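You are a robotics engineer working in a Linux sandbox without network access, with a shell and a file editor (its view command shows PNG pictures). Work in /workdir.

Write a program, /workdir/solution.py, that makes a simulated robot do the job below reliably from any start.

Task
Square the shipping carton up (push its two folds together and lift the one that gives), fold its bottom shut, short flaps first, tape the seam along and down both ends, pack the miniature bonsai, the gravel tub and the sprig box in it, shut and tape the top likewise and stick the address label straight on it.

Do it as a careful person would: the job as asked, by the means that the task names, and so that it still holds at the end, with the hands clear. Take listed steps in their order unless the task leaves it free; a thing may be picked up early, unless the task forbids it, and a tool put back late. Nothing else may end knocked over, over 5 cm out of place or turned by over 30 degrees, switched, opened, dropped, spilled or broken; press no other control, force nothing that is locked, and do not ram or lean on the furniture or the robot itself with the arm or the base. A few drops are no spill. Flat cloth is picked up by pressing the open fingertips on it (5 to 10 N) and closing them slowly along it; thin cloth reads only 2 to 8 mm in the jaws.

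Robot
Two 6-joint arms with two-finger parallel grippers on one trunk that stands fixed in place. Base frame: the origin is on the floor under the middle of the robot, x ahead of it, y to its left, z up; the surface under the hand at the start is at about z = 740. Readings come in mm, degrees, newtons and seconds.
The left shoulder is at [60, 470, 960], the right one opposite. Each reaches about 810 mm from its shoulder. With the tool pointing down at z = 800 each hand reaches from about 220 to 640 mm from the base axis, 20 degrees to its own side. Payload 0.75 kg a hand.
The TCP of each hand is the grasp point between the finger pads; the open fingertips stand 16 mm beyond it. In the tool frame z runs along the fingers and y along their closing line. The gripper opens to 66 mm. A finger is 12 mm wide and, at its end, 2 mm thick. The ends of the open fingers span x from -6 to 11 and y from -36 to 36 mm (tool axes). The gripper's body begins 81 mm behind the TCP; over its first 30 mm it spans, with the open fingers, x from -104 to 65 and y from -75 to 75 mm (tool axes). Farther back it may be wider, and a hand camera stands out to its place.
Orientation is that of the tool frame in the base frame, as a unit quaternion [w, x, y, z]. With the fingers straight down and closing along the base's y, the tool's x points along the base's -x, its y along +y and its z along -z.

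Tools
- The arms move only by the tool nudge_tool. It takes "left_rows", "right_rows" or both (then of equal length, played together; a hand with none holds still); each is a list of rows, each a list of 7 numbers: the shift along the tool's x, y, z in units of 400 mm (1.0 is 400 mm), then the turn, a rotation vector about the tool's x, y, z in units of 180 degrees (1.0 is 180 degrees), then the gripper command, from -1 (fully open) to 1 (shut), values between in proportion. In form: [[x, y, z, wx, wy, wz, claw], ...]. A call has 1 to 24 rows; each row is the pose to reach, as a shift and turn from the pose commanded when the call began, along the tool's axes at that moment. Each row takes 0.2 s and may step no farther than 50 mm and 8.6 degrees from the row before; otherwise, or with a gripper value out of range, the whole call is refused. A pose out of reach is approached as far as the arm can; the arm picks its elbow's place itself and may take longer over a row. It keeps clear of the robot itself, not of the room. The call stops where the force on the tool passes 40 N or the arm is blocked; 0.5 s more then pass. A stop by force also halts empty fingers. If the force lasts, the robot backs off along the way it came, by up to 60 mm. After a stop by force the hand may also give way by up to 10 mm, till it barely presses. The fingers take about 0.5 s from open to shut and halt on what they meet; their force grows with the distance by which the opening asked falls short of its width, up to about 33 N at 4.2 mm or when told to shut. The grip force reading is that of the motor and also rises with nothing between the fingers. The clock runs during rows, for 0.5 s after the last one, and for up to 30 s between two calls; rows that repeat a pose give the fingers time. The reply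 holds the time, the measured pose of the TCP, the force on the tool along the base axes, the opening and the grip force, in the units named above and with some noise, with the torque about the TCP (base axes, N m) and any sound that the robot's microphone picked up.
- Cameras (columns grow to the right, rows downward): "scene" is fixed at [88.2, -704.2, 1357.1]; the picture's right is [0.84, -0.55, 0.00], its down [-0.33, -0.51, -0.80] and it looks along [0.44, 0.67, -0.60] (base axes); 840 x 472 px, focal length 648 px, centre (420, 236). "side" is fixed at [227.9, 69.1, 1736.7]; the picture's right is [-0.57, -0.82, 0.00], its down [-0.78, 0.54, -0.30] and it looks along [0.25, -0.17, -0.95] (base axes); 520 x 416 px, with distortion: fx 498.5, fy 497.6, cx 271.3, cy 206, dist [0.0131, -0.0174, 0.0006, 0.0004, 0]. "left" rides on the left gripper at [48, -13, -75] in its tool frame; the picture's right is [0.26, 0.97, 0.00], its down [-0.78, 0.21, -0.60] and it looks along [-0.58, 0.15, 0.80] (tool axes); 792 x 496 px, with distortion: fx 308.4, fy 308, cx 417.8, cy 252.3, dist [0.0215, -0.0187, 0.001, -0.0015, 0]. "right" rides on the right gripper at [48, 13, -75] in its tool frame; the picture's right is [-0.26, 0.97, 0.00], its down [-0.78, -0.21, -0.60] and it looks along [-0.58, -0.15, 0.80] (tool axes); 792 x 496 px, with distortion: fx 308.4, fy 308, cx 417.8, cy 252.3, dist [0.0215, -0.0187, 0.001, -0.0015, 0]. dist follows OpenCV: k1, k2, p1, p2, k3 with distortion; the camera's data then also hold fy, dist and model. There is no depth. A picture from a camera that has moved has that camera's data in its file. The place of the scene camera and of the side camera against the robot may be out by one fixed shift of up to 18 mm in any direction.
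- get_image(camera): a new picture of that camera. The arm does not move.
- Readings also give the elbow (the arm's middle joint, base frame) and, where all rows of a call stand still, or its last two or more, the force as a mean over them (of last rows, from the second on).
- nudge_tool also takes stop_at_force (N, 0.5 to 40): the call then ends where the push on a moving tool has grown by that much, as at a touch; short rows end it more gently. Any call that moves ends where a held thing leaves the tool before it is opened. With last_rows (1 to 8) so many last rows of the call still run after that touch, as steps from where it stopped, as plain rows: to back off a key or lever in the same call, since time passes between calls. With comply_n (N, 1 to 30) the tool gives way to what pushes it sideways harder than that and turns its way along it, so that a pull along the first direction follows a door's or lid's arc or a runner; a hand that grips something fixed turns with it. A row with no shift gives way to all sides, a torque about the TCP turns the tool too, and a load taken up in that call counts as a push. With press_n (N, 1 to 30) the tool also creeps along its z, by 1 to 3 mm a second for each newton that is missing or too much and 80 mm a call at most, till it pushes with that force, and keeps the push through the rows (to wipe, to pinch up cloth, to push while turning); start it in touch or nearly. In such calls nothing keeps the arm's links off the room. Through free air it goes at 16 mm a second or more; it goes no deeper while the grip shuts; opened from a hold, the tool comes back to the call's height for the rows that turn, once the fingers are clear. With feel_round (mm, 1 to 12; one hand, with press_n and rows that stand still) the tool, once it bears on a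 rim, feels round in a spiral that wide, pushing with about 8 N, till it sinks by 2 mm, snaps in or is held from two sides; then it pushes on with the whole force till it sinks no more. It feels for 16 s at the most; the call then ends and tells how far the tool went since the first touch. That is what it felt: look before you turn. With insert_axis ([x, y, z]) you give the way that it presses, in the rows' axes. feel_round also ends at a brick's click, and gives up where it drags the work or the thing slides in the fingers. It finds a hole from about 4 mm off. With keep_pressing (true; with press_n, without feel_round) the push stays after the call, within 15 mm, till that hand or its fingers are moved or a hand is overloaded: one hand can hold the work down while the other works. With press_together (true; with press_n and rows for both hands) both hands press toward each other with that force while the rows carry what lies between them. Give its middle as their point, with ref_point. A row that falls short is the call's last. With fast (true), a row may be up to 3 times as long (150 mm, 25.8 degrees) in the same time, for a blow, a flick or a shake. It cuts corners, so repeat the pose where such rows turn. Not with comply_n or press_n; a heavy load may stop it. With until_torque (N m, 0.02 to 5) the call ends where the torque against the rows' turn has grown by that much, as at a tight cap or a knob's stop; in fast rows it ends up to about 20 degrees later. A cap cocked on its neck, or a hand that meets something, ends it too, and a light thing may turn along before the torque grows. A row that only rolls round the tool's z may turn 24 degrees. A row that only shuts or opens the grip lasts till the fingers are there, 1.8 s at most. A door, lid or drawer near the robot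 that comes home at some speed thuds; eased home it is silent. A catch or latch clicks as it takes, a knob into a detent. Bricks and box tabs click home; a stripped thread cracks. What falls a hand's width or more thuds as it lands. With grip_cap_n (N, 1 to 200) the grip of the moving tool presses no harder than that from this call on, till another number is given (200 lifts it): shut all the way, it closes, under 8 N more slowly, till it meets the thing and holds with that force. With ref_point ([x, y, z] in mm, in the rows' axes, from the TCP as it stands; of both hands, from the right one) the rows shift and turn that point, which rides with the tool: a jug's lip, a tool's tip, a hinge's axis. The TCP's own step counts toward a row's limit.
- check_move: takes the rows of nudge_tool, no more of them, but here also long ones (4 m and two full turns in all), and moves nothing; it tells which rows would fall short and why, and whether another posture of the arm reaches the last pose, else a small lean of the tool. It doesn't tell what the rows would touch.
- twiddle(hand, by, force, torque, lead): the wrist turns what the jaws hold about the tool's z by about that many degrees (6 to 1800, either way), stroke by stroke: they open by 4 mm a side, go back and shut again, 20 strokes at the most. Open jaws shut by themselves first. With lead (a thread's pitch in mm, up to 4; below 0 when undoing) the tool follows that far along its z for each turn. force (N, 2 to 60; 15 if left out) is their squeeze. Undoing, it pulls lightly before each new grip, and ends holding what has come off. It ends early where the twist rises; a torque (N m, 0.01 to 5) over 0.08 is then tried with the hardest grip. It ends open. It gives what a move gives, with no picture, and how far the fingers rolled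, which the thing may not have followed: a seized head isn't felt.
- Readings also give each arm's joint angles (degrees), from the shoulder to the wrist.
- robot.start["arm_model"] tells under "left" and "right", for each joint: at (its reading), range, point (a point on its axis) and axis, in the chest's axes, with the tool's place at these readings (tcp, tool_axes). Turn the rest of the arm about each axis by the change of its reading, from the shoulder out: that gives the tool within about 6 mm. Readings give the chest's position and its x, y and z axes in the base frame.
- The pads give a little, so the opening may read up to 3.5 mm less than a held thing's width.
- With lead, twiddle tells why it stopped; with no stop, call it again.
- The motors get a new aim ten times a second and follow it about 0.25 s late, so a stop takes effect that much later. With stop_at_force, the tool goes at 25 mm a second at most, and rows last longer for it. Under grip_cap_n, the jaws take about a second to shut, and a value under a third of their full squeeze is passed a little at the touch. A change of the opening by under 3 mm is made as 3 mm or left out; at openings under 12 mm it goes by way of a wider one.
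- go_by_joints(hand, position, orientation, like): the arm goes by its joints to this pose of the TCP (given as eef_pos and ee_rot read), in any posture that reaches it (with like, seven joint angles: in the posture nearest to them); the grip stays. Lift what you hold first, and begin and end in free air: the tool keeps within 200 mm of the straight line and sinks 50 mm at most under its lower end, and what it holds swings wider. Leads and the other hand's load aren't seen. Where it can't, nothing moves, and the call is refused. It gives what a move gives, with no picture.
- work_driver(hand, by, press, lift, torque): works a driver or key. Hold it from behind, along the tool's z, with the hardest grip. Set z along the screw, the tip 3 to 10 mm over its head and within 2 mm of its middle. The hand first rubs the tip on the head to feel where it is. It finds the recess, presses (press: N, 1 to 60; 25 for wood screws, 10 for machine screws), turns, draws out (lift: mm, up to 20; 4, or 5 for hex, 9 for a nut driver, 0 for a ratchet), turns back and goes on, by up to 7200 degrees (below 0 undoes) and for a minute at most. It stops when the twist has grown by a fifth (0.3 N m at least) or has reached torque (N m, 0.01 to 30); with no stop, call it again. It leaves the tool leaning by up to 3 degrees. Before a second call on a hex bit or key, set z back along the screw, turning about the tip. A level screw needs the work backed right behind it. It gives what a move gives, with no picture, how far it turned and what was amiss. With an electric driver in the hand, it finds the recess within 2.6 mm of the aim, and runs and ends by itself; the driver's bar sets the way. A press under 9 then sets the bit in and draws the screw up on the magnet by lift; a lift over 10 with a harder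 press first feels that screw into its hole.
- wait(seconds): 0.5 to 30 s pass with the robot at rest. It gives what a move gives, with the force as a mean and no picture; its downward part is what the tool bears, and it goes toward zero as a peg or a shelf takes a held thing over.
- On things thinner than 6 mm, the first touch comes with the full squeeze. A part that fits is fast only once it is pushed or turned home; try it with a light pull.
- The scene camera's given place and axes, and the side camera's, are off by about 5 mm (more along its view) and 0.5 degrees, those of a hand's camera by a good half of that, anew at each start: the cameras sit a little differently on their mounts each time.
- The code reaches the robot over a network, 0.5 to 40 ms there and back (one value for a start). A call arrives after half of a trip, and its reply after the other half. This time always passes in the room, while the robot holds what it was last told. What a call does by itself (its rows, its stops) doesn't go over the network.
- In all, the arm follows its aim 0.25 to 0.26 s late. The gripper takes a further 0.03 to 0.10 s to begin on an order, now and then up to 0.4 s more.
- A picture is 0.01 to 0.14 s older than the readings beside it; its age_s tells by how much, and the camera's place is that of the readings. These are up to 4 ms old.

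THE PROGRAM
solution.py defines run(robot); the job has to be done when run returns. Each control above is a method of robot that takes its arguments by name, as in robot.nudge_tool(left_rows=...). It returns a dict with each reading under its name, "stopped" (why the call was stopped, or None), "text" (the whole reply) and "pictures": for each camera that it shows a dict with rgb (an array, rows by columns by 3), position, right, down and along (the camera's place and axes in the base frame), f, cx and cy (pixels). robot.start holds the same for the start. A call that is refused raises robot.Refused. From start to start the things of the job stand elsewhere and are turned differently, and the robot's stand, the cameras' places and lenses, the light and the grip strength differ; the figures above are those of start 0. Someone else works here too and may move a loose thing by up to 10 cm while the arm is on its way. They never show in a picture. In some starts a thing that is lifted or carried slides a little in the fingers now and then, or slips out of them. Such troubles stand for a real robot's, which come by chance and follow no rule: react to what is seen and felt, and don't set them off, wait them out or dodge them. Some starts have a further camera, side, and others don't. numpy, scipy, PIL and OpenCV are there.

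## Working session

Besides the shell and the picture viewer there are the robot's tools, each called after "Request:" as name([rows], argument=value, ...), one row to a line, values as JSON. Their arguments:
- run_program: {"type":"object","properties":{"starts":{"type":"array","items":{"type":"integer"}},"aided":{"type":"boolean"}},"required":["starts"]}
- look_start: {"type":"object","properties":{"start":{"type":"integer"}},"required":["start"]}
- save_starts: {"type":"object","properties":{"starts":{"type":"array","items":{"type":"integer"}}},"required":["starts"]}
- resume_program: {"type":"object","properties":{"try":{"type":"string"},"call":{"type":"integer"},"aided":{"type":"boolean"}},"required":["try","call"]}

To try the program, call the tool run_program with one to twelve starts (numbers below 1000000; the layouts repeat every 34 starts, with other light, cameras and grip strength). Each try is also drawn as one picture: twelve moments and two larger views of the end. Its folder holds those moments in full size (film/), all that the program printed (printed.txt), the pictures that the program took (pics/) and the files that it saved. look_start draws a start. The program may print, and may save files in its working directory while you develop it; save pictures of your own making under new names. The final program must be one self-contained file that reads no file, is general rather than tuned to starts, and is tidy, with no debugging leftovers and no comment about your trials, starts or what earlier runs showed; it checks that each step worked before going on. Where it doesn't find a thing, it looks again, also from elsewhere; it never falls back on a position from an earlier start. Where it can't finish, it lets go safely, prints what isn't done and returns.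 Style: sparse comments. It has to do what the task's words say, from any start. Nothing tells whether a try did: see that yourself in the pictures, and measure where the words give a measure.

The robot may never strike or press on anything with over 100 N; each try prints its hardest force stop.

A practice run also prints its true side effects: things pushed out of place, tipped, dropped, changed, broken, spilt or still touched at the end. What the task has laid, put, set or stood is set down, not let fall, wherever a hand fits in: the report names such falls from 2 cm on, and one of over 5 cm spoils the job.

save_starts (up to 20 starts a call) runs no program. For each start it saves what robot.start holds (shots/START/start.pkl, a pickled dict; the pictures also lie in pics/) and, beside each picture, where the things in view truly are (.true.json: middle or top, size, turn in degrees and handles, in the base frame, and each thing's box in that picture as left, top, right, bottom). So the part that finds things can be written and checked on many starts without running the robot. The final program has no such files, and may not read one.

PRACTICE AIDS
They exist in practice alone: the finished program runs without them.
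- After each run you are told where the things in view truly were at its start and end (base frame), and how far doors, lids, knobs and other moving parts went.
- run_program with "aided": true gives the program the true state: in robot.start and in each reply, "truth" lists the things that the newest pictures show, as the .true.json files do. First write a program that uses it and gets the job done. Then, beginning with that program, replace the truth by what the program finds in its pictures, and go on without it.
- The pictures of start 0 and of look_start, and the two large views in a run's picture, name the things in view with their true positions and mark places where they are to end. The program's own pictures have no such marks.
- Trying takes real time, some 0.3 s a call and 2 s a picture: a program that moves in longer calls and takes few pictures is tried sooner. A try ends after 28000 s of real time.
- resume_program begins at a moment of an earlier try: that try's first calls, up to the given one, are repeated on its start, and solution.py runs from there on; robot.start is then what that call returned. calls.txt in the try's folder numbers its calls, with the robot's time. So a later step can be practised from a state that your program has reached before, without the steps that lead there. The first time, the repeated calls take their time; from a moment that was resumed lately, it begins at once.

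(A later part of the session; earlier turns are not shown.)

```bash
cd /workdir && cat src/c_see.py src/d_find.py
```

```text
#: Seeing
def camera_axes(picture):
    u,_,v=np.linalg.svd(np.array([picture['right'],picture['down'],picture['along']],float).T)
    return u@v
def ramp(x,low,high): return np.clip((x-low)/(high-low),0,1)
def colour_is(kind,colours):
    """How well balanced colours (log red/green, log green/blue, log brightness) suit a kind of surface."""
    a,b,light=np.moveaxis(colours,-1,0)
    if kind=='table': return ramp(-a,.12,.22)*ramp(-np.abs(b),-.3,-.2)
    if kind=='solid': return 1-colour_is('table',colours)
    if kind=='card': return ramp(a+b,.16,.3)*ramp(a,-.02,.06)*ramp(b-.4*a,-.1,0)
    if kind=='red': return ramp(a,.4,.6)*ramp(-np.abs(b),-.45,-.33)
    if kind=='green': return ramp(-a,.15,.3)*ramp(b,.22,.4)
    if kind=='purple': return ramp(a,0,.12)*ramp(-b,.12,.28)
    if kind=='white': return ramp(-np.hypot(a,b),-.24,-.14)*ramp(light,-.1,.15)
    return ramp(-np.hypot(a,b),-.26,-.16)*ramp(-light,.35,.6)

class View:
    """A picture with balanced colours, the true place of its camera and the arms as they stood."""
    def __init__(self,rig,name,picture):
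        self.name=name; self.screens=(); self.given=(np.array(picture['position'],float),camera_axes(picture))
        self.focal=np.array([picture['f'],picture.get('fy',picture['f'])]); self.centre=np.array([picture['cx'],picture['cy']])-.5
        self.dist=np.array(picture.get('dist',[0]*5),float); self.rgb=cv2.GaussianBlur(picture['rgb'].astype(np.float32),(0,0),.7)
        balls=[arm_balls(arm.hand,arm.q,arm.opening) for arm in rig.arms.values()]
        self.balls=np.vstack([np.c_[centres[0],radii] for centres,radii in balls])
        if name=='scene': self.place(rig.scene_error)
        else:
            arm=rig[name]; self.lens=arm.lens; R=self.given[1]@arm.lens[1].T
            self.angles=arm.refined(arm.angles,self.given[0]-R@arm.lens[0],R); self.place(arm.error)
        self.balls=self.balls[norm(self.balls[:,:3]-self.p,axis=1)>self.balls[:,3]+12]
        self.balance(rig.tints)
    def balance(self,tints):
        """Takes out the camera's colour cast and exposure by the look of the table."""
        logs=np.log(self.rgb+8); self.colours=np.dstack([logs[...,0]-logs[...,1],logs[...,1]-logs[...,2],logs.mean(2)])
        points=patch(320,700,-500,440,TABLE,12)[None]; uv=self.pixels(points); colours=self.sample(self.colours,uv)
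        teal=self.shows(points)&(colours[...,0]<-.18)&(np.abs(colours[...,1])<.25)&(colours[...,2]>4)
        unclipped=colours[teal&(self.sample(self.rgb,uv).max(2)<235)]; count,tint=tints.get(self.name,(40,np.zeros(2)))
        if len(unclipped)>max(count,.6*teal.sum()): tint=np.median(unclipped[:,:2],0)-[-.36,.03]; tints[self.name]=(len(unclipped),tint)
        self.colours-=np.float32([*tint,np.median(colours[teal][:,2]) if teal.sum()>30 else 5])
    def place(self,error):
        if self.name=='scene': self.p,self.R=self.given[0]+error[:3],spin(error[3:])@self.given[1]
        else:
            p,R=mounted(self.name,error[12:],*fk(self.name,self.angles+error[:6])); self.p,self.R=p+R@(self.lens[0]+error[6:9]),R@spin(error[9:12])@self.lens[1]
    def pixels(self,points):
        local=(points-self.p)@self.R; x,y=np.moveaxis(np.clip(local[...,:2]/np.maximum(local[...,2:],1),-4,4),-1,0)
        k=self.dist; r2=np.minimum(x*x+y*y,3.2); radial=1+r2*(k[0]+r2*(k[1]+r2*k[4]))
        bent=[x*radial+2*k[2]*x*y+k[3]*(r2+2*x*x),y*radial+k[2]*(r2+2*y*y)+2*k[3]*x*y]
        return np.stack(bent,-1)*self.focal+self.centre
    def shows(self,points):
        """Whether points lie within the picture and not behind an arm or a screen."""
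        uv=self.pixels(points); rays=points-self.p; depth=norm(rays,axis=-1,keepdims=True); to_balls=self.balls[:,:3]-self.p; along=rays@to_balls.T/depth
        hidden=((to_balls**2).sum(1)-along**2<self.balls[:,3]**2)&(along>0)&(along<depth+self.balls[:,3])
        shown=(rays@self.R[:,2]>15)&(uv>3).all(-1)&(uv<np.array(self.rgb.shape[1::-1])-4).all(-1)&~hidden.any(-1)
        for planes in self.screens: shown[shown]=entry(self.p,rays[shown],planes)>.97
        return shown
    def past(self,carton):
        """This view, for things that the carton may hide."""
        view=copy(self); view.screens=[faces(board) for _,board in carton.parts()] if carton else()
        return view
    def sample(self,image,uv): return cv2.remap(image,uv.astype(np.float32),None,cv2.INTER_LINEAR,borderMode=cv2.BORDER_REPLICATE)
    def votes(self,kind,points):
        """+1 where a grid of points shows that kind of surface, -1 where it shows another, 0 where it is hidden."""
        colours=self.sample(self.colours,self.pixels(points)); known=self.shows(points)*(1 if kind=='dark' else 1-colour_is('dark',colours))
        return (2*colour_is(kind,colours)-1)*known,known

def slab(corner,a,b,c): ring=corner+np.array([a*0,a,a+b,b]); return np.array([ring,ring+c])
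def brick(low,high): low=np.array(low,float); return slab(low,*np.diag(high-low))
def drum(x,y,z0,z1,r0,r1=None,n=20):
    angles=np.arange(n)*360/n
    return np.array([np.c_[x+r*cos(angles),y+r*sin(angles),np.full(n,z)] for z,r in((z0,r0),(z1,r1 or r0))])
def placed(parts,p,R): return [(kind,prism@R.T+p) for kind,prism in parts]
def faces(prism):
    """Outward normals and offsets of a prism's sides and two caps."""
    ring=prism[0]; cap=cross(ring[1]-ring[0],ring[2]-ring[1]); points=np.vstack([ring,prism[:,0]])
    normals=unit(np.vstack([cross(np.roll(ring,-1,0)-ring,prism[1]-ring),cap,cap]))
    normals*=np.sign(((points-prism.mean((0,1)))*normals).sum(1))[:,None]
    return normals,(normals*points).sum(1)
def entry(eye,rays,planes):
    """Where along each ray a convex body begins; infinite if the ray misses it."""
    slope=rays@planes[0].T+1e-9; t=(planes[1]-planes[0]@eye)/slope
    near,far=np.where(slope<0,t,0).max(1),np.where(slope>0,t,np.inf).min(1)
    return np.where(near<far,near,np.inf)
def corners(parts): return np.vstack([prism.reshape(-1,3) for _,prism in parts])
def outline(view,parts,step):
    """Points on the visible outline of the parts, as weights on their corners, with outward directions and kinds."""
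    points=corners(parts); planes=[faces(prism) for _,prism in parts]; rows=[]; first=0
    for number,(kind,prism) in enumerate(parts):
        n=prism.shape[1]; front=planes[number][0]@view.p>planes[number][1]
        for i in range(n if kind else 0):
            j=(i+1)%n
            for a,b,face in((i,j,n),(n+i,n+j,n+1),(j,n+j,j)):
                if front[i]!=front[face]:
                    count=int(norm(points[first+a]-points[first+b])/step+.5); rows+=[(first+a,first+b,(k+.5)/count,number) for k in range(count)]
        first+=2*n
    a,b,t,owner=np.array(rows).reshape(-1,4).T; a,b,owner=a.astype(int),b.astype(int),owner.astype(int); index=np.arange(len(t))
    weights=np.zeros((len(t),len(points))); weights[index,a]=1-t; weights[index,b]=t
    on=weights@points; rays=on-view.p; along=unit(points[b]-points[a]); out=unit(cross(along,rays))
    out*=np.sign(((on-np.array([prism.mean((0,1)) for _,prism in parts])[owner])*out).sum(1))[:,None]
    margin=out*norm(rays,axis=1,keepdims=True)*4/view.focal[0]; kinds=np.array([kind for kind,_ in parts])[owner]; keep=view.shows(on)&view.shows(on+margin)
    probes=np.vstack([rays+margin*t for t in(.12,.5,1)])
    for (kind,_),body in zip(parts,planes):
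        keep&=entry(view.p,probes,body).reshape(3,-1).min(0)>np.where((kinds==kind)|(kinds=='solid'),9,1)
    uv=view.pixels(on); normal=unit((view.pixels(on+along)-uv)[:,::-1]*[1,-1]+1e-9)
    normal*=np.sign(((view.pixels(on+out)-uv)*normal).sum(1))[:,None]
    return weights[keep],uv[keep],normal[keep],kinds[keep]
def edges(view,parts,reach,step):
    """Where the picture shows the parts' outline, searched up to reach pixels to either side."""
    weights,uv,normal,kinds=outline(view,parts,step)
    if not len(uv): return weights,uv,normal,0
    offsets=np.arange(-reach-4,reach+4.1,.5); line=uv[:,None]+normal[:,None]*offsets[:,None]; colours=view.sample(view.colours,line); rgb=view.sample(view.rgb,line)
    inside=np.zeros(line.shape[:2]); dark=colour_is('dark',colours)*np.isin(kinds,('card','solid'))[:,None]
    for kind in set(kinds): inside[kinds==kind]=colour_is(kind,colours[kinds==kind])
    inside*=1-dark; outside=(1-inside)*(1-dark); slope=norm(rgb[:,9:-7]-rgb[:,7:-9],axis=2)
    gate=np.maximum(inside[:,3:-13],inside[:,:-16])*np.minimum(outside[:,13:-3],outside[:,16:])
    peak=np.pad((slope[:,1:-1]>=slope[:,:-2])&(slope[:,1:-1]>=slope[:,2:]),((0,0),(1,1)))
    score=peak*(gate>.4)*(slope>4)*np.sqrt(slope)*gate/(1+(offsets[8:-8]/reach)**2); k=score.argmax(1); found=score.max(1)>0
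    before,at,after=(slope[np.arange(len(k)),np.clip(k+i,0,slope.shape[1]-1)] for i in(-1,0,1))
    shift=offsets[8:-8][k]+.25*(before-after)/np.minimum(before-2*at+after,-1e-6)
    return weights[found],(uv+normal*shift[:,None])[found],normal[found],(found|(dark.max(1)<.5)).sum()
def solve(errors,x,guess,spread,scale,groups=None):
    """Robust least squares near a guess. Each group of errors may share a small shift of its picture."""
    J=np.stack([(errors(x+step)-errors(x-step))*5 for step in np.eye(len(x))*.1],1); e=errors(x); prior=1/np.asarray(spread,float)**2; start=x-guess
    if groups is not None: J=np.c_[J,groups]; prior=np.r_[prior,[1.5]*groups.shape[1]]; start=np.r_[start,np.zeros(groups.shape[1])]
    step=np.zeros(len(prior))
    for width in scale*np.array([3,2,1.4,1,1,1]):
        weight=.25/(1+((e+J@step)/width)**2)**2; H=J.T@(J*weight[:,None])+np.diag(prior)
        step=-np.linalg.solve(H,J.T@(weight*e)+prior*start)
    return x+step[:len(x)],e+J@step,np.sqrt(np.diag(np.linalg.inv(H)))[:len(x)]
def fit(views,shape,guess,spread,reaches=(24,12,6,4),step=7.):
    """Fits the numbers of a shape to its outline. Returns them, the share of outline confirmed, and their uncertainty."""
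    x=guess=np.array(guess,float)
    for reach in reaches:
        seen=[edges(view,shape(x),reach,step) for view in views]; total=sum(s[3] for s in seen)
        if sum(len(s[1]) for s in seen)<10: return guess,0.,np.array(spread,float)
        def errors(x):
            points=corners(shape(x))
            return np.concatenate([((view.pixels(weights@points)-uv)*normal).sum(1) for view,(weights,uv,normal,_) in zip(views,seen)])
        groups=np.vstack([np.kron(np.eye(len(views))[k],s[2]) for k,s in enumerate(seen)])
        x,left,doubt=solve(errors,x,guess,spread,max(1.5,reach/3),groups)
    close=np.concatenate([np.maximum(2,1.8*view.focal[0]/norm(s[0]@corners(shape(x))-view.p,axis=1)) for view,s in zip(views,seen)])
    return x,(np.abs(left)<close).sum()/total,doubt
def search(views,marks,low,high,heads,cell=5.,taken=()):
    """Best place and heading on the table for marks (kind, points on the thing), with the share of votes for it."""
    size=int(max(np.hypot(*points[:,:2].T).max() for _,points in marks)/cell)+1
    X,Y=np.meshgrid(*(np.arange(a-size*cell,b+(size+1)*cell,cell) for a,b in zip(low,high))); layers=[]
    for kind,points in marks:
        heights=np.round(points[:,2]/6)*6
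        for z in set(heights):
            votes,known=np.sum([view.votes(kind,np.dstack([X,Y,X*0+TABLE+z])) for view in views],0)
            layers.append(((votes/(known+.5)).astype(np.float32),points[heights==z]))
    best=(-np.inf,None); barred=sum(block_gap(thing,np.dstack([X,Y,X*0+TABLE+9])[size:-size,size:-size])<10 for thing in taken)
    for head in heads:
        score=-1e4*barred
        for votes,points in layers:
            kernel=np.zeros((2*size+1,)*2,np.float32); i,j=(np.round(points@rz(head).T/cell).astype(int)+size).T[:2]; np.add.at(kernel,(j,i),1)
            score=score+cv2.matchTemplate(votes,kernel,cv2.TM_CCORR)
        j,i=np.unravel_index(score.argmax(),score.shape); share=score[j,i]/sum(len(points) for _,points in marks)
        if share>best[0]: best=(share,np.array([low[0]+i*cell,low[1]+j*cell,head]))
    return best[::-1]
def patch(x0,x1,y0,y1,z,step=10):
    return np.array([(x,y,z) for x in np.linspace(x0,x1,int((x1-x0)/step)+1) for y in np.linspace(y0,y1,int((y1-y0)/step)+1)],float)

class Carton:
    """The carton's state. u runs along the seam, v across it and z along the tube; the flaps at +z are the ones worked on."""
    BOARD,FLAP,TOP=3.5,76.3,57.2
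    def __init__(self,x,y,head,shear=90.,lying=False,closed_below=False):
        self.x,self.y,self.head,self.shear,self.lying,self.closed_below=x,y,head,shear,lying,closed_below
        self.left=self.right=self.front=self.back=0.
    def but(self,**changes): other=copy(self); vars(other).update(changes); return other
    def toward(self,goal,t): return self.but(**{key:getattr(self,key)*(1-t)+getattr(goal,key)*t for key in('x','y','head','shear')})
    @property
    def d(self): return level(self.head)
    @property
    def v(self): return level(self.head+90)
    @property
    def mid(self): return np.array([self.x,self.y,TABLE+(self.TOP if self.closed_below else 131.5)])
    def at(self,u,v,z):
        """A point from the standing carton's middle, or from the table under the lying carton's lower wall."""
        return np.array([self.x,self.y,TABLE if self.lying else self.mid[2]])+self.d*u+self.v*v+UP*z
    def wall(self,name):
        """Middle, outward and lengthwise direction, length and hinge height of a wall of the standing carton."""
        slant=level(self.head+self.shear); sign=-1 if name in('left','front') else 1
        if name in('left','right'): middle,out,along,length,hinge=self.d*110,level(self.head+self.shear-90),slant,150,51.8
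        else: middle,out,along,length,hinge=slant*75,self.v,self.d,220,55.7
        return self.mid+sign*(middle+out*self.BOARD/2),sign*out,along,length,hinge
    def flap(self,name,angle,radius,off=0.,along=0.):
        middle,out,way,_,hinge=self.wall(name)
        return middle+UP*hinge+radius*(UP*cos(angle)-out*sin(angle))+off*(out*cos(angle)+UP*sin(angle))+way*along
    def parts(self):
        boards=[]
        for name in('left','right','front','back'):
            middle,out,along,length,hinge=self.wall(name); width=length-(7 if length<200 else 5)
            boards.append(slab(middle-along*length/2-out*self.BOARD/2-UP*hinge,along*length,UP*2*hinge,out*self.BOARD))
            for up,angle in((UP,getattr(self,name)),(-UP,90*self.closed_below)):
                way,thick=up*cos(angle)-out*sin(angle),(out*cos(angle)+up*sin(angle))*self.BOARD
                boards.append(slab(middle+up*hinge-along*width/2-thick/2,along*width,way*self.FLAP,thick))
        boards=np.array(boards)
        if self.lying: boards=(boards-self.mid)@spin(self.d*90).T+self.at(75*cos(self.shear),0,self.BOARD+75*sin(self.shear))
        return [('card',board) for board in boards]
    def block(self):
        points=corners(self.parts()); local=(points-points.mean(0))@rz(self.head)
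        return block(points.mean(0),self.head,(local.min(0),local.max(0)))
    def marks(self):
        t=np.array(list(product((.08,.36,.64,.92),repeat=2))); boards=[board.mean(0) for _,board in self.but(x=0,y=0,head=0).parts()]
        return [('card',np.vstack([b[0]+t[:,:1]*(b[1]-b[0])+t[:,1:]*(b[3]-b[0]) for b in boards])-UP*TABLE)]
    def fitted(self,views,reaches=(24,12,6,4),**spreads):
        keys={'x':25,'y':25,'head':8,**spreads}
        def state(x): return self.but(**dict(zip(keys,x)))
        x,share,doubt=fit(views,lambda x:state(x).parts(),[getattr(self,key) for key in keys],list(keys.values()),reaches)
        return state(x),share,dict(zip(keys,doubt))

#: Finding things
def calibrate(rig,views,carton,reaches=(70,40,20,10,5,4)):
    """Learns the joints' offsets and the cameras' errors from many views of the flat carton."""
    share={'scene':slice(3,9),'left':slice(9,27),'right':slice(27,45)}; guess=np.r_[carton.x,carton.y,carton.head,np.zeros(42)]
    spread=[40,40,10,12,12,12,.5,.5,.5,*[.7,.25,.25,3,2,3,2.5,2.5,2,.25,.25,.25,3,3,1.5,.2,.2,.01]*2]
    x=np.r_[guess[:3],rig.scene_error,rig['left'].error,rig['right'].error]
    def state(x):
        for view in views: view.place(x[share[view.name]])
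        return carton.but(x=x[0],y=x[1],head=x[2])
    for reach in reaches:
        parts=state(x).parts(); seen=[edges(view,parts,reach,9.) for view in views]
        def errors(x):
            points=corners(state(x).parts())
            return np.concatenate([((view.pixels(weights@points)-uv)*normal).sum(1) for view,(weights,uv,normal,_) in zip(views,seen)])
        x,left,doubt=solve(errors,x,guess,spread,max(1.2,reach/3))
    rig.scene_error=x[share['scene']]
    for hand,arm in rig.arms.items(): arm.error=x[share[hand]]; arm.goal=None
    return state(x),(np.abs(left)<1.5).sum()/sum(s[3] for s in seen)
def disc(x,y,z,r): return np.array([p for p in patch(x-r,x+r,y-r,y+r,z,7) if np.hypot(p[0]-x,p[1]-y)<=r])

class Thing:
    """How a thing looks: its parts, coloured marks to search for, the headings to try and its bounds."""
    def __init__(self,parts,marks,heads,*bounds): self.parts,self.marks,self.heads,self.bounds=parts,marks,heads,bounds

THINGS={
 'leaflet':Thing([('white',slab(np.array([-211,-96,0.]),*np.array([[422,0,0],[0,145.5,265],[0,2,0]])))],
    [('white',np.array([(x,145*t-96,265*t) for x in range(-200,201,20) for t in(.02,.3,.6,.95)])),('table',patch(-200,200,-112,-112,0,20))],range(-130,-49,5),((-212,-97,0),(212,97,90)),((-212,-49,0),(212,97,180)),((-212,0,0),(212,97,267))),
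 'tape gun':Thing([('red',brick((-152.5,-26.7,13),(-23,-9,43.5))),('card',drum(36.5,9.5,1,54,54)),('red',drum(36.5,9.5,54.1,54.6,38))],
    [('red',patch(-148,-28,-24,-10,42,7)),('red',disc(36,10,54,28))],range(-40,61,4),((-154,-30,0),(0,-5,45)),((-20,-25,0),(93,42,56)),((2,-50,0),(70,65,56)),((70,-63,0),(156,0,58))),
 'label':Thing([('white',brick((-38.3,-58,75.4),(38.3,58,75.9))),('',brick((-60,-33,0),(60,85,74)))],
    [('white',patch(-35,35,-54,54,75)),('solid',patch(-50,50,-25,75,36,20)),('dark',np.vstack([patch(x,x,-20,75,72,5) for x in(-50,50)]))],range(-140,-39,5),((-60,-33,0),(60,85,77)),((-39,-58,68),(39,0,77))),
 'sprig box':Thing([('purple',brick((-45,-25,0),(45,25,35)))],[('purple',patch(-42,42,-22,22,34,7)),('purple',patch(-42,42,-22,22,12,14))],range(-90,90,10),((-45,-25,0),(45,25,35))),
 'gravel tub':Thing([('green',drum(0,0,52,62,26))],[('green',disc(0,0,60,22)),('solid',disc(0,0,12,15))],[0],((-26,-26,0),(26,26,62))),
 'bonsai':Thing([('white',drum(0,0,26.3,28.3,27)),('red',drum(0,0,49,65.4,15.4,25.7)),('red',drum(0,0,65.4,81.8,25.7,15.4))],
    [('red',np.vstack([disc(0,0,z,15) for z in(54,72)])),('solid',disc(0,0,12,20))],[0],((-28,-28,0),(28,28,87)))}
ITEMS=('sprig box','gravel tub','bonsai')
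def spot(place,z=0.): return np.array([place[0],place[1],TABLE+z])
def note(rig,name,place):
    thing=THINGS[name]; head=place[2]*(len(thing.heads)>1); rig.places[name]=np.array([*place[:2],head]); rig.things[name]=block(spot(place),head,*thing.bounds)
def locate(rig,views,name,near=None):
    """Looks for a thing all over the table, or at and round a known place. Tells whether it was found."""
    views=[view.past(rig.carton) for view in views]; thing=THINGS[name]; low,high=((220,-680),(940,560)) if near is None else(near[:2]-130,near[:2]+130)
    def fitted(guess,spread): return fit(views,lambda x:placed(thing.parts,spot(x),rz(x[2])),guess,spread,(12,6,4),5.)
    taken=[rig.things[other] for other in('leaflet','tape gun','label') if other!=name and other in rig.things]
    guess,votes=search(views,thing.marks,low,high,thing.heads,8 if name=='leaflet' else 5,taken); place,share,doubt=fitted(guess,(10,10,8))
    found=votes>(0 if name=='sprig box' else.25) and share>.45 and doubt[:2].max()<2.5
    if near is not None:
        again,confirmed,doubt=fitted(near,(3,3,3))
        if confirmed>(share-.05 if found else.6) and doubt[:2].min()<1.5: place,found=again,True
    if not found: DBG('not found',name,guess,votes*100,place,share*100,doubt,TRUE(name))
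    if found: note(rig,name,place if near is None else[*place[:2],near[2]+wrap(place[2]-near[2],180)])
    return found
def vantages(rig,hand,target,distances,downs=(85,68,50)):
    """Postures, clear of everything, from which a hand's camera sees the target above its fingertips."""
    sight=frame(np.array([-.32,-.1*SIDE[hand],.95]),np.array([0,1.,0])); Q=[]
    for distance,down,head,roll in product(distances,downs,range(0,360,30),range(0,360,30)):
        R=orient(head,down,roll); q=ik(hand,target-R[:,2]*distance-R@sight.T@rig[hand].lens[0],R@sight.T)
        if q is not None and (q>Q_LOW+12).all() and (q<Q_HIGH-12).all() and q[4]>22 and q[2]>36: Q.append(q)
    return np.array(Q)[rig.clearance(hand,np.array(Q),66)>40] if Q else np.zeros((0,6))
def effort(Q,q): return norm((Q-q)*[2,2,1.5,1,1,.6],axis=-1)
def look_from(rig,hand,q): rig.travel(hand,fk(hand,q),66); return rig.look(hand)
def look_at(rig,hand,target,others=(),distances=(260,340)):
    """A hand camera's view of the target, from another side than the other views."""
    Q=vantages(rig,hand,target,distances)
    if not len(Q): return []
    p,R=chains(hand,Q)[2:]; rays=unit(p+R@rig[hand].lens[0]-target); apart=np.min([np.full(len(Q),.7),*(norm(rays-unit(view.p-target),axis=1) for view in others)],0)
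    return look_from(rig,hand,Q[(300*apart-effort(Q,rig[hand].q)+60*rays[:,2]).argmax()])
def rest(rig,hand): rig.travel(hand,(np.array([330,-420.*SIDE[hand],1030]),orient(0,80)))
def find(rig,name,hands=HANDS):
    """Looks for a thing where it was, then from other sides and over the rest of the table."""
    near=rig.places.get(name); views=[]
    for k,target in enumerate([near]*2*(near is not None)+[(330,220),(530,200),(400,400),(420,-50),(620,-150),(480,-480)]):
        hand='left' if target[1]>-60 and 'left' in hands else hands[-1]; views=views[-3:]+look_at(rig,hand,spot(target,30),views[-1:])
        if locate(rig,views+rig.look('scene'),name,near if k<2 else None): return rig.places[name]
    raise Trouble(f'the {name} was not found')
def expect(rig,carton): rig.carton=carton; rig.things['carton']=carton.block()
def track(rig,hands=HANDS,sure=1.2,**spreads):
    """Fits the carton to new pictures. If doubt is left, the given hands look from elsewhere."""
    guess=rig.carton; views=rig.look('scene',*HANDS); hands=[hand for hand in hands if not rig[hand].held]
    spreads={'shear':3,**({} if guess.lying else dict(left=6,right=6,front=6,back=6)),**spreads}
    for attempt in range(5):
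        state,share,doubt=guess.fitted(views,**spreads)
        if share<.7:
            middle=np.array([guess.x,guess.y]); (x,y,head),_=search(views,guess.marks(),middle-130,middle+130,guess.head+np.arange(-40,41,5),8)
            state,share,doubt=max((state,share,doubt),guess.but(x=x,y=y,head=head).fitted(views,**spreads),key=lambda result:result[1])
        DBG('track',len(views),state,share*100,max(doubt['x'],doubt['y']),TRUE())
        if state.front+state.back>170: state=state.but(left=90,right=90,front=min(state.front,90),back=min(state.back,90))
        if share>.6: expect(rig,state)
        if share>.6 and max(doubt['x'],doubt['y'],2*doubt['head'])<sure: return state
        if not hands: break
        views=views+look_at(rig,hands[attempt%len(hands)],rig.things['carton'][0],views,(280,360))
    raise Trouble('the carton does not look as it should')
def front_edge(views):
    """The table's near edge as the coefficients of x over y."""
    X,Y=np.meshgrid(np.arange(170,420,4.),np.arange(-400,451,20.)); points=np.dstack([X,Y,X*0+TABLE]); votes=0
    for view in views:
        colours=view.sample(view.colours,view.pixels(points)); votes=votes+view.shows(points)*(2*colour_is('table',colours)+colour_is('card',colours)-1)
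    rise=cv2.filter2D(np.clip(votes,-1,1),-1,np.r_[-np.ones(8),0,np.ones(8)][None]); rows=rise.max(1)>10; x,y=X[0,rise.argmax(1)][rows],Y[rows,0]
    if len(x)<5: raise Trouble("the table's edge was not seen")
    lines=[(slope,np.median(x-slope*y)) for slope in np.arange(-.3,.3,.01)]
    return np.array(min(lines,key=lambda line:np.median(np.abs(np.polyval(line,y)-x))))
def survey(rig):
    """Calibrates the arms on the flat carton and finds everything else."""
    views=rig.look('scene',*HANDS); flat=Carton(0,0,0,2,True)
    rig.things={'unseen':block(UP*TABLE,0,((590,-530,0),(850,170,270)),((250,-600,0),(750,600,90)))}
    for hand in HANDS: rest(rig,hand)
    views+=rig.look('scene'); (flat.x,flat.y,flat.head),votes=search(views,flat.marks(),(280,-340),(640,120),range(-130,-29,5),8)
    if votes<.3: raise Trouble('the flat carton was not found')
    views=views[-1:]
    for hand in HANDS:
        Q=np.vstack([vantages(rig,hand,flat.at(u,v,10),(250,340)) for u,v in((-30,-70),(-30,70),(75,0),(180,-70),(180,70))]); chosen=[Q[effort(Q,rig[hand].q).argmin()]]
        Q=Q[(np.abs(Q[:,3])<75)&(np.abs(Q[:,5]-chosen[0][5])<130)]
        for _ in range(7): chosen.append(Q[np.min([effort(Q,q) for q in chosen],0).argmax()])
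        while chosen: views+=look_from(rig,hand,chosen.pop(effort(np.array(chosen),rig[hand].q).argmin()))
        rest(rig,hand)
    flat,share=calibrate(rig,views,flat); DBG('share',share*100,flat,TRUE())
    if share<.8: raise Trouble('the views of the flat carton do not agree')
    for hand,place in(('right',(480,-480)),('left',(330,200)),('left',(540,200)),('left',(380,380))): views+=look_at(rig,hand,spot(place),distances=(330,400))
    for name in THINGS:
        if not locate(rig,views,name): find(rig,name)
    rig.edge=front_edge(views); expect(rig,flat); del rig.things['unseen']; DBG(rig.places,rig.edge*[100,1])
    X,Y=np.meshgrid(np.arange(260,560,10.),np.arange(-60,480,10.)); points=np.dstack([X,Y,X*0+TABLE])
    rig.ground=points[(X>np.polyval(rig.edge,Y)+45)&(cv2.dilate(np.uint8(sum(view.votes('table',points)[0] for view in views)>0),np.ones((7,7)))>0)]
```

```bash
cd /workdir && cat src/e_plan.py src/f_clear.py src/g_flaps.py
```

```text
#: Choosing where and how to work
ENOUGH=10.
def easiest(rig,hand,path_of,styles,gap=0,skip=('carton','table'),enough=ENOUGH):
    """The rating of the first style whose path is comfortable, or else of the best one, and that style."""
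    best=(-np.inf,None)
    for style in styles:
        best=max(best,(rig.rate(hand,path_of(style),gap,skip,enough),style),key=lambda option:option[0])
        if best[0]>=enough: break
    return best
class Move:
    """A hand's part in a step: its path for a state of the carton, the styles to choose from and its finger gap."""
    def __init__(self,hand,path,styles=((),),gap=0,skip=()): self.hand,self.path,self.styles,self.gap,self.skip=hand,path,styles,gap,skip
    def best(self,rig,carton): return easiest(rig,self.hand,lambda style:self.path(carton,style),self.styles,self.gap,('carton','table',*self.skip))
def footing(rig,carton):
    """Room between the carton and other things, or between its base and the table's edge."""
    points=carton.marks()[0][1]@rz(carton.head).T+spot((carton.x,carton.y)); bounds=corners(carton.parts())
    gaps=[block_gap(thing,np.vstack([points,bounds])).min()-10 for name,thing in rig.things.items() if name!='carton']
    return min(*gaps,(bounds[:,0]-np.polyval(rig.edge,bounds[:,1])).min()+(85 if carton.lying else 3))
def station(rig,moves,like,xs,ys,heads):
    """The place for the carton, near the given one, from which the hands make their moves most comfortably."""
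    def cost(carton): return np.hypot(carton.x-like.x,carton.y-like.y)/40+abs(carton.head-like.head)/8+5*(carton is not like)
    best=(-30,None); moves=list(moves)
    for carton in sorted([like,*(like.but(x=x,y=y,head=head) for x,y,head in product(xs,ys,heads))],key=cost):
        if ENOUGH-cost(carton)<=best[0]: break
        score=min(ENOUGH,footing(rig,carton))-cost(carton)
        for k,move in enumerate(moves):
            if score<=best[0]: break
            score=min(score,move.best(rig,carton)[0]-cost(carton))
            if score<=best[0]: moves.insert(0,moves.pop(k))
        if score>best[0]: best=(score,carton)
    if best[1] is None: raise Trouble('there is no room for the carton')
    DBG('station',best[1],footing(rig,best[1]),[move.best(rig,best[1])[0] for move in moves])
    return best[1]
def apart(a,b): return np.hypot(a.x-b.x,a.y-b.y)+3*abs(a.head-b.head)
def go(rig,hand,path,gap):
    """Travels to the start of a path, after sending the other hand away if that is in the way."""
    Q=postures(hand,path)[1]
    if Q is not None and not rig[OTHER[hand]].held and rig.clearance(hand,Q[:1],gap,tuple(rig.things))<20: rest(rig,OTHER[hand])
    rig.travel(hand,path[0],gap,path[1:])
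def approach(rig,*moves,**spreads):
    """Brings the hands to the start of their moves and looks again. Returns the carton and each move's style."""
    for _ in range(4):
        before=rig.carton; styles=[move.best(rig,before)[1] for move in moves]
        for move,style in zip(moves,styles): go(rig,move.hand,move.path(before,style),move.gap)
        rig.settle(*(move.hand for move in moves),tolerance=2.5,tries=1)
        try: track(rig,(),2,**spreads)
        except Trouble: track(rig,[move.hand for move in moves],**spreads); continue
        if apart(before,rig.carton)<30: return rig.carton,*styles
    raise Trouble('the carton does not stay in one place')
def above(pose,height): return pose[0]+UP*height,*pose[1:]

#: Making room
PACKING={'sprig box':(0,36,20),'gravel tub':(21,58,0),'bonsai':(2,34,0)}
CARRYING={'sprig box':24,'gravel tub':45,'bonsai':28}
GYRATION=100.
WIDTH={'sprig box':50,'gravel tub':52,'bonsai':52}
def grasp_pose(place,style,back=0.):
    turn,lean,height,offset=style; head=place[2]+turn; R=orient(head,90+lean)
    return spot(place,height)+level(head)*offset-R[:,2]*back,R
def grasp_styles(hand,name,place,packing=False):
    """Ways to take an item (turn, lean, height, offset), the most natural first."""
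    natural=bearing(spot(place)-shoulder(hand))-place[2]
    turns=sorted((0,180) if name=='sprig box' else range(0,360,20),key=lambda turn:abs(wrap(turn-natural)))
    return [(turn,*rest) for rest in([PACKING[name]] if packing else[(lean,CARRYING[name],0) for lean in(0,-20,20,-35,35,-48,48)]) for turn in turns]
def best_grasp(rig,hand,name,place,packing=False):
    return easiest(rig,hand,lambda style:[grasp_pose(place,style,back) for back in(95,0)],grasp_styles(hand,name,place,packing),66,(name,'table'))
def carrying(place,goal,style,lift):
    n=int(max(norm((goal-place)[:2])/35,abs(goal[2]-place[2])/7))+2
    return [above(grasp_pose(place+(goal-place)*t,style),lift) for t in np.linspace(0,1,n)]
def take(rig,hand,name,plan):
    """Takes hold of an item. plan gives the style, and whatever goes with it, for the item's place; that is returned."""
    for _ in range(4):
        place=rig.places[name]; planned=plan(place); style=planned[0]
        go(rig,hand,[grasp_pose(place,style,back) for back in(95,0)],66); rig.settle(hand,tolerance=2,tries=1)
        if not locate(rig,rig.look(hand,'scene'),name,place): find(rig,name,(hand,))
        elif norm(rig.places[name]-place)<15: break
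    else: raise Trouble(f'the {name} does not stay in one place')
    place=rig.places[name]; DBG('take',name,place,TRUE(name),style); rig.move(hand,*grasp_pose(place,style,60)); rig.move(hand,*grasp_pose(place,style),step=15); rig.settle(hand,tolerance=1.5)
    rig.grip([hand],0,6,grip_cap_n=10); DBG('opening',rig[hand].opening)
    if not -12<rig[hand].opening-WIDTH[name]<8: raise Trouble(f'the {name} was missed')
    del rig.things[name]; rig[hand].held=name; rig[hand].exert(UP)
    return planned
def set_down(rig,hand,pose):
    rig.move(hand,*above(pose,4),step=15); rig[hand].exert(); rig.move(hand,*above(pose,-2)); rig.grip([hand],66,4,grip_cap_n=200); rig[hand].held=None
def parking(rig,hand,name,place):
    """The style of grasp, the nearest good place out of the way and the height for carrying an item there."""
    others=[thing for other,thing in rig.things.items() if other!=name]; radius=norm(THINGS[name].bounds[0][1][:2]); skip=(name,'table')
    def room(points): return np.min([block_gap(thing,points) for thing in others],0)
    points=rig.ground[(room(rig.ground+UP*9)>(80 if hand=='left' else 55))&(rig.ground[:,1]>=(310 if hand=='left' else 0))]
    points=points[np.argsort(norm(points-spot(place),axis=1)-.7*points[:,1]*(hand=='left'))]
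    least=min(5,best_grasp(rig,hand,name,place)[0])
    styles=[style for style in grasp_styles(hand,name,place) if rig.rate(hand,[grasp_pose(place,style,back) for back in(95,0)],66,skip)>=least][:3]
    for lift,point,turn in product((20,105),points,(0,30,-30,60,-60)):
        if lift<50 and room(np.linspace(spot(place,lift),point+UP*lift,20))[2:].min()<radius: continue
        swing=bearing(point-shoulder(hand))-bearing(spot(place)-shoulder(hand)); goal=np.array([*point[:2],place[2]+swing+turn])
        for style in styles:
            path=carrying(place,goal,style,lift)
            if rig.rate(hand,path[::3]+[grasp_pose(goal,style,back) for back in(0,70)],66,skip)>=least-2 and best_grasp(rig,'left',name,goal,hand=='left')[0]>=7: return style,goal,lift
    raise Trouble(f'there is no place for the {name}')
def make_room(rig):
    """Moves the items to the left, away from where the carton is worked on."""
    for _ in range(8):
        names=[name for name in ITEMS if rig.places[name][1]<295 or best_grasp(rig,'left',name,rig.places[name],True)[0]<3]
        if not names: return
        name=max(names,key=lambda name:rig.places[name][1]); hand='left' if best_grasp(rig,'left',name,rig.places[name])[0]>1 else 'right'
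        style,goal,lift=take(rig,hand,name,lambda place:parking(rig,hand,name,place))
        path=carrying(rig.places[name],goal,style,lift); rig.move(hand,*path[0],step=20); rig.play({hand:path}); set_down(rig,hand,grasp_pose(goal,style))
        note(rig,name,goal); rig.move(hand,*grasp_pose(goal,style,70),step=25); DBG('parked',name,goal,lift)
    raise Trouble('the items are still in the way')
def shoved(carton,side,length,turn,t=1.):
    """The flat carton part way through a push along one of its axes."""
    head=carton.head+turn*t; x,y,_=carton.at(75,0,0)+level(carton.head+side+turn*t/2)*length*t-level(head)*75
    return carton.but(x=x,y=y,head=head)
def shoving(carton,side,length,turn,style):
    """Open fingertips push an edge, as far off its middle as the turn calls for."""
    def pose(t,back=0.):
        now=shoved(carton,side,length,turn,t); head=now.head+side; depth=(136 if side%180 else 188)+back
        return by_tip(now.at(75,0,4.5)-level(head)*depth-level(head+90)*GYRATION**2*np.radians(turn)/length,orient(head,*style))
    return [above(pose(0,14),55),pose(0,14),*(pose(t) for t in np.linspace(0,1,int(length/12)+3)),pose(1,14),above(pose(1,14),55)]
def shove_plans(carton,goal):
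    """Sequences of one or two pushes (side, length, turn) that bring the flat carton nearer to its goal, best first."""
    way=goal.at(75,0,0)-carton.at(75,0,0); wanted=goal.head-carton.head; plans=[]
    def left_over(state): return norm(goal.at(75,0,0)-state.at(75,0,0))+3*abs(goal.head-state.head)
    for side,corner,share in product((0,90,180,270),(90,-90),(1,.5,0)):
        sides,turns=(side,side+corner),(wanted*share,wanted*(1-share)); state=carton; plan=[]
        lengths=np.linalg.solve(np.array([level(carton.head+sides[k]+(turns[0]+wanted*k)/2)[:2] for k in(0,1)]).T,way[:2])
        for push,length,turn in zip(sides,lengths,turns):
            plan=plan+[(push,max(length,8,GYRATION**2*np.radians(abs(turn))/(135 if push%180 else 85)),turn)]; state=shoved(state,*plan[-1])
            if left_over(state)<left_over(carton)-6: plans.append((left_over(state)+8*len(plan),plan))
    return [plan for _,plan in sorted(plans)]
def shover(rig,carton,push):
    """The move for a push, if a hand can make it and the carton meets nothing on its way."""
    if min(footing(rig,shoved(carton,*push,t)) for t in(.3,.6,1))<min(0,footing(rig,carton)): return None
    moves=(Move(hand,lambda carton,style:shoving(carton,*push,style)[::2],list(product((80,65,95,50,110),(0,180))),66) for hand in HANDS[::-1])
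    return next((move for move in moves if move.best(rig,carton)[0]>=2),None)
def shove(rig,goal):
    """Pushes the flat carton nearer to its goal. Tells whether there was a way."""
    for push,*later in shove_plans(rig.carton,goal):
        move=shover(rig,rig.carton,push); hand=move and move.hand
        if not move or later and not shover(rig,shoved(rig.carton,*push),later[0]): continue
        carton,style=approach(rig,move); path=shoving(carton,*push,style); DBG('shove',hand,push,style,shoved(carton,*push))
        rig.move(hand,*path[1],step=25); rig.settle(hand,tolerance=2); rig.play({hand:path[2:-2]}); rig.settle(hand,tolerance=2,tries=2)
        rig.play({hand:path[-2:]}); expect(rig,shoved(carton,*push)); track(rig,(hand,))
        return True
    return False

#: Folding the flaps
def ledge_pose(carton,hand,roll,angle,up=0.):
    """Level fingers on the top edge of the short flap on the hand's side."""
    R=orient(carton.head+90+90*SIDE[hand],angle/5,roll*SIDE[hand]); upward=unit(UP-R[:,2]*R[2,2])
    return by_tip(carton.flap(hand,angle,carton.FLAP)+R[:,2]*21+upward*11.2+UP*up,R)
def poke_pose(carton,hand,roll,angle,off=5.):
    """Shut fingertips on the face of the short flap on the hand's side."""
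    out=carton.wall(hand)[1]; lean=np.interp(angle,[15,100,135,165],[36,26,15,5]); R=frame(-UP*cos(lean)-out*sin(lean),out)@rz(roll*SIDE[hand]-90)
    return by_tip(carton.flap(hand,angle,np.interp(angle,[50,100,150],[60,45,40]),off,-30*(hand=='right')),R)
def crease_pose(carton,name,roll,angle,back=0.):
    """The left hand pinching the end of a long flap."""
    upward=UP*cos(angle)-carton.wall(name)[1]*sin(angle); R=frame(carton.d*cos(15)-upward*sin(15),cross(upward,carton.d))@rz(roll)
    return carton.flap(name,angle,57,0,-84)-R[:,2]*back,R
def ledge_move(hand): return Move(hand,lambda carton,roll:[ledge_pose(carton,hand,roll,*at) for at in((0,40),(0,0),(60,0))],(90,-90))
def poke_move(hand):
    def path(carton,roll):
        first=max(15,getattr(carton,hand)-11)
        return [above(poke_pose(carton,hand,roll,first,20),45),*(poke_pose(carton,hand,roll,a) for a in np.linspace(first,150,3))]
    return Move(hand,path,(-60,-90,-120,120,90,60))
def crease_move(name,goal=None):
    def path(carton,roll):
        first=getattr(carton,name); last=carton.toward(goal or carton,1)
        return [crease_pose(carton,name,roll,first,65),*(crease_pose(carton.toward(last,t),name,roll,first) for t in(0,.33,.66)),*(crease_pose(last,name,roll,*at) for at in((first,0),(35,0),(70,0),(40,65)))]
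    return Move('left',path,(0,180),40)
def carry_move(start): return Move('left',lambda carton,roll:crease_move('front',carton).path(start,roll),(0,180),40)
FLAP_MOVES=[*map(ledge_move,HANDS),*map(poke_move,HANDS),crease_move('back'),crease_move('front')]
def pinch(rig,hands):
    rig.grip(hands,0); DBG('pinch',[rig[hand].opening for hand in hands])
    for hand in hands: rig[hand].held='carton'
    if min(rig[hand].opening for hand in hands)<1: raise Trouble('a flap was missed')
def start_short_flaps(rig):
    """Presses the upright short flaps down by their top edges, which does not skew the carton."""
    for _ in range(3):
        hands=[hand for hand in HANDS if getattr(rig.carton,hand)<17]
        if not hands: return
        carton,*rolls=approach(rig,*map(ledge_move,HANDS))
        def at(angle,up): return {hand:ledge_pose(carton,hand,roll,angle,up) for hand,roll in zip(HANDS,rolls)}
        rig.move_both(at(0,6)); rig.settle(*HANDS)
        for angle in(0,8,16,26,40,60): rig.move_both(at(angle,-5 if angle else -2),4)
        DBG_LOOK('edge'); rig.play({hand:[at(*step)[hand] for step in((50,4),(40,4),(30,4),(20,4),(10,40))] for hand in HANDS})
        expect(rig,carton.but(left=26,right=26)); track(rig,left=15,right=15)
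    raise Trouble('the short flaps did not bend')
def fold_short_flaps(rig):
    """Overbends the short flaps. The right hand then keeps its flap down, as the contents do not let that one go far."""
    start_short_flaps(rig); hands=HANDS; most={'left':150,'right':110 if rig.carton.closed_below else 150}
    for attempt in range(3):
        carton,*rolls=approach(rig,*map(poke_move,hands)); rolls=dict(zip(hands,rolls)); first={hand:max(15,getattr(carton,hand)-11) for hand in hands}
        def arc(hand,start,end): return [poke_pose(carton,hand,rolls[hand],a) for a in np.linspace(start,end,8)]
        rig.move_both({hand:poke_pose(carton,hand,rolls[hand],first[hand],20) for hand in hands}); rig.settle(*hands)
        for start,end in((15,60),(60,100),(100,150)):
            for hand in hands: rig[hand].exert(carton.wall(hand)[1]*2*(end>100)-UP*2*(end>60))
            rig.play({hand:arc(hand,*np.clip([start,end],first[hand],most[hand])) for hand in hands})
        DBG_LOOK('over'); rig.wait(15+7*attempt); rig['left'].exert(); rig['right'].exert(-UP*2); rig['right'].held='carton'
        rig.play({hand:arc(hand,most[hand]-5,70 if hand=='left' else 94) for hand in hands}); rig.shift('left',UP*110-carton.d*20)
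        expect(rig,carton.but(left=86,right=94)); hands=('left',)
        if track(rig,hands,left=15).left>82: return
    if rig.carton.left<76: raise Trouble('the left short flap does not stay down')
def crease(rig,name,goal=None):
    """Bends a long flap inward until it stays half shut; first it may carry the carton by that flap."""
    for attempt in range(3):
        carton,roll=approach(rig,crease_move(name,goal)); first=getattr(carton,name); left=rig['left']
        def arc(start,end): return {'left':[crease_pose(carton,name,roll,a) for a in np.linspace(start,end,7)[1:]]}
        rig.move('left',*crease_pose(carton,name,roll,first,50)); rig.settle('left'); rig.move('left',*crease_pose(carton,name,roll,first),step=15); rig.settle('left'); pinch(rig,['left'])
        if goal:
            rig.play({'left':[crease_pose(carton.toward(goal,t),name,roll,first) for t in np.linspace(0,1,int(apart(carton,goal)/18)+2)[1:]]})
            carton=carton.toward(goal,1); expect(rig,carton); rig.settle('left'); goal=None
        angles=np.linspace(first,70+4*attempt,4)
        for start,end in zip(angles,angles[1:]): left.exert(-UP*8,cross(carton.wall(name)[1],UP)*(.6-.46*sin(end))); rig.play(arc(start,end))
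        DBG_LOOK('creased'); rig.wait(15); left.exert(); rig.play(arc(end,40)); rig.grip(['left'],24); left.held=None
        rig.move('left',*crease_pose(carton,name,roll,40,65),step=15); expect(rig,carton.but(**{name:39}))
        if getattr(track(rig,('left',),**{name:15}),name)>31: return
    raise Trouble(f'the {name} flap does not stay bent')
def hold_pose(carton,height):
    """The left hand's fingers lying along the seam, their undersides on the edges of the long flaps."""
    R=orient(carton.head,15)
    return carton.at(-100,0,55.7+height)+R[:,2]*48-R[:,0]*25,R
def press_pose(carton,u,v,turn,down,up=0.):
    R=orient(carton.head+turn,down)
    return by_tip(carton.at(u,v,carton.TOP+1+up)-R[:,0]*6,R)
ASIDE=(-78,60,-56,48)
HOLD_MOVE=Move('left',lambda carton,_:[*(hold_pose(carton,height) for height in(100,50,0)),press_pose(carton,-55,0,0,45),press_pose(carton,*ASIDE)],gap=66)
def hold_shut(rig):
    """Gathers both long flaps under the left hand's fingers and keeps them down."""
    carton,_=approach(rig,HOLD_MOVE); left=rig['left']; force=0.
    rig.move('left',*hold_pose(carton,75)); rig.settle('left'); rig.move('left',*hold_pose(carton,53),step=8); left.held='carton'
    rig.play({'left':[(*hold_pose(carton,51),gap) for gap in(56,46,36,26,20,20)]})
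    for _ in range(14):
        p,R=left.pose; height=(p-R[:,2]*48+R[:,0]*25-carton.mid)[2]-55.7; force=np.clip(force+left.miss[2]/left.give(UP),0,22); DBG('hold',height,force,MISS('left'))
        if height<5: break
        left.exert(-UP*force)
        if height<43 and left.gap: rig.grip(['left'],0,2)
        rig.play({'left':[hold_pose(carton,height-t*(7 if left.gap else 12)) for t in(.5,1)]})
    else: raise Trouble('the long flaps did not go down')
    left.exert(-UP*np.clip(force,6,10))
    for down,gap in((19,24),(45,30)): rig.move('left',*press_pose(carton,-55,0,0,down),gap)
    expect(rig,carton.but(left=90,right=90,front=90,back=90)); track(rig,('right',),front=10,back=10)
    if min(rig.carton.front,rig.carton.back)<80: raise Trouble('the long flaps are not both down')
```

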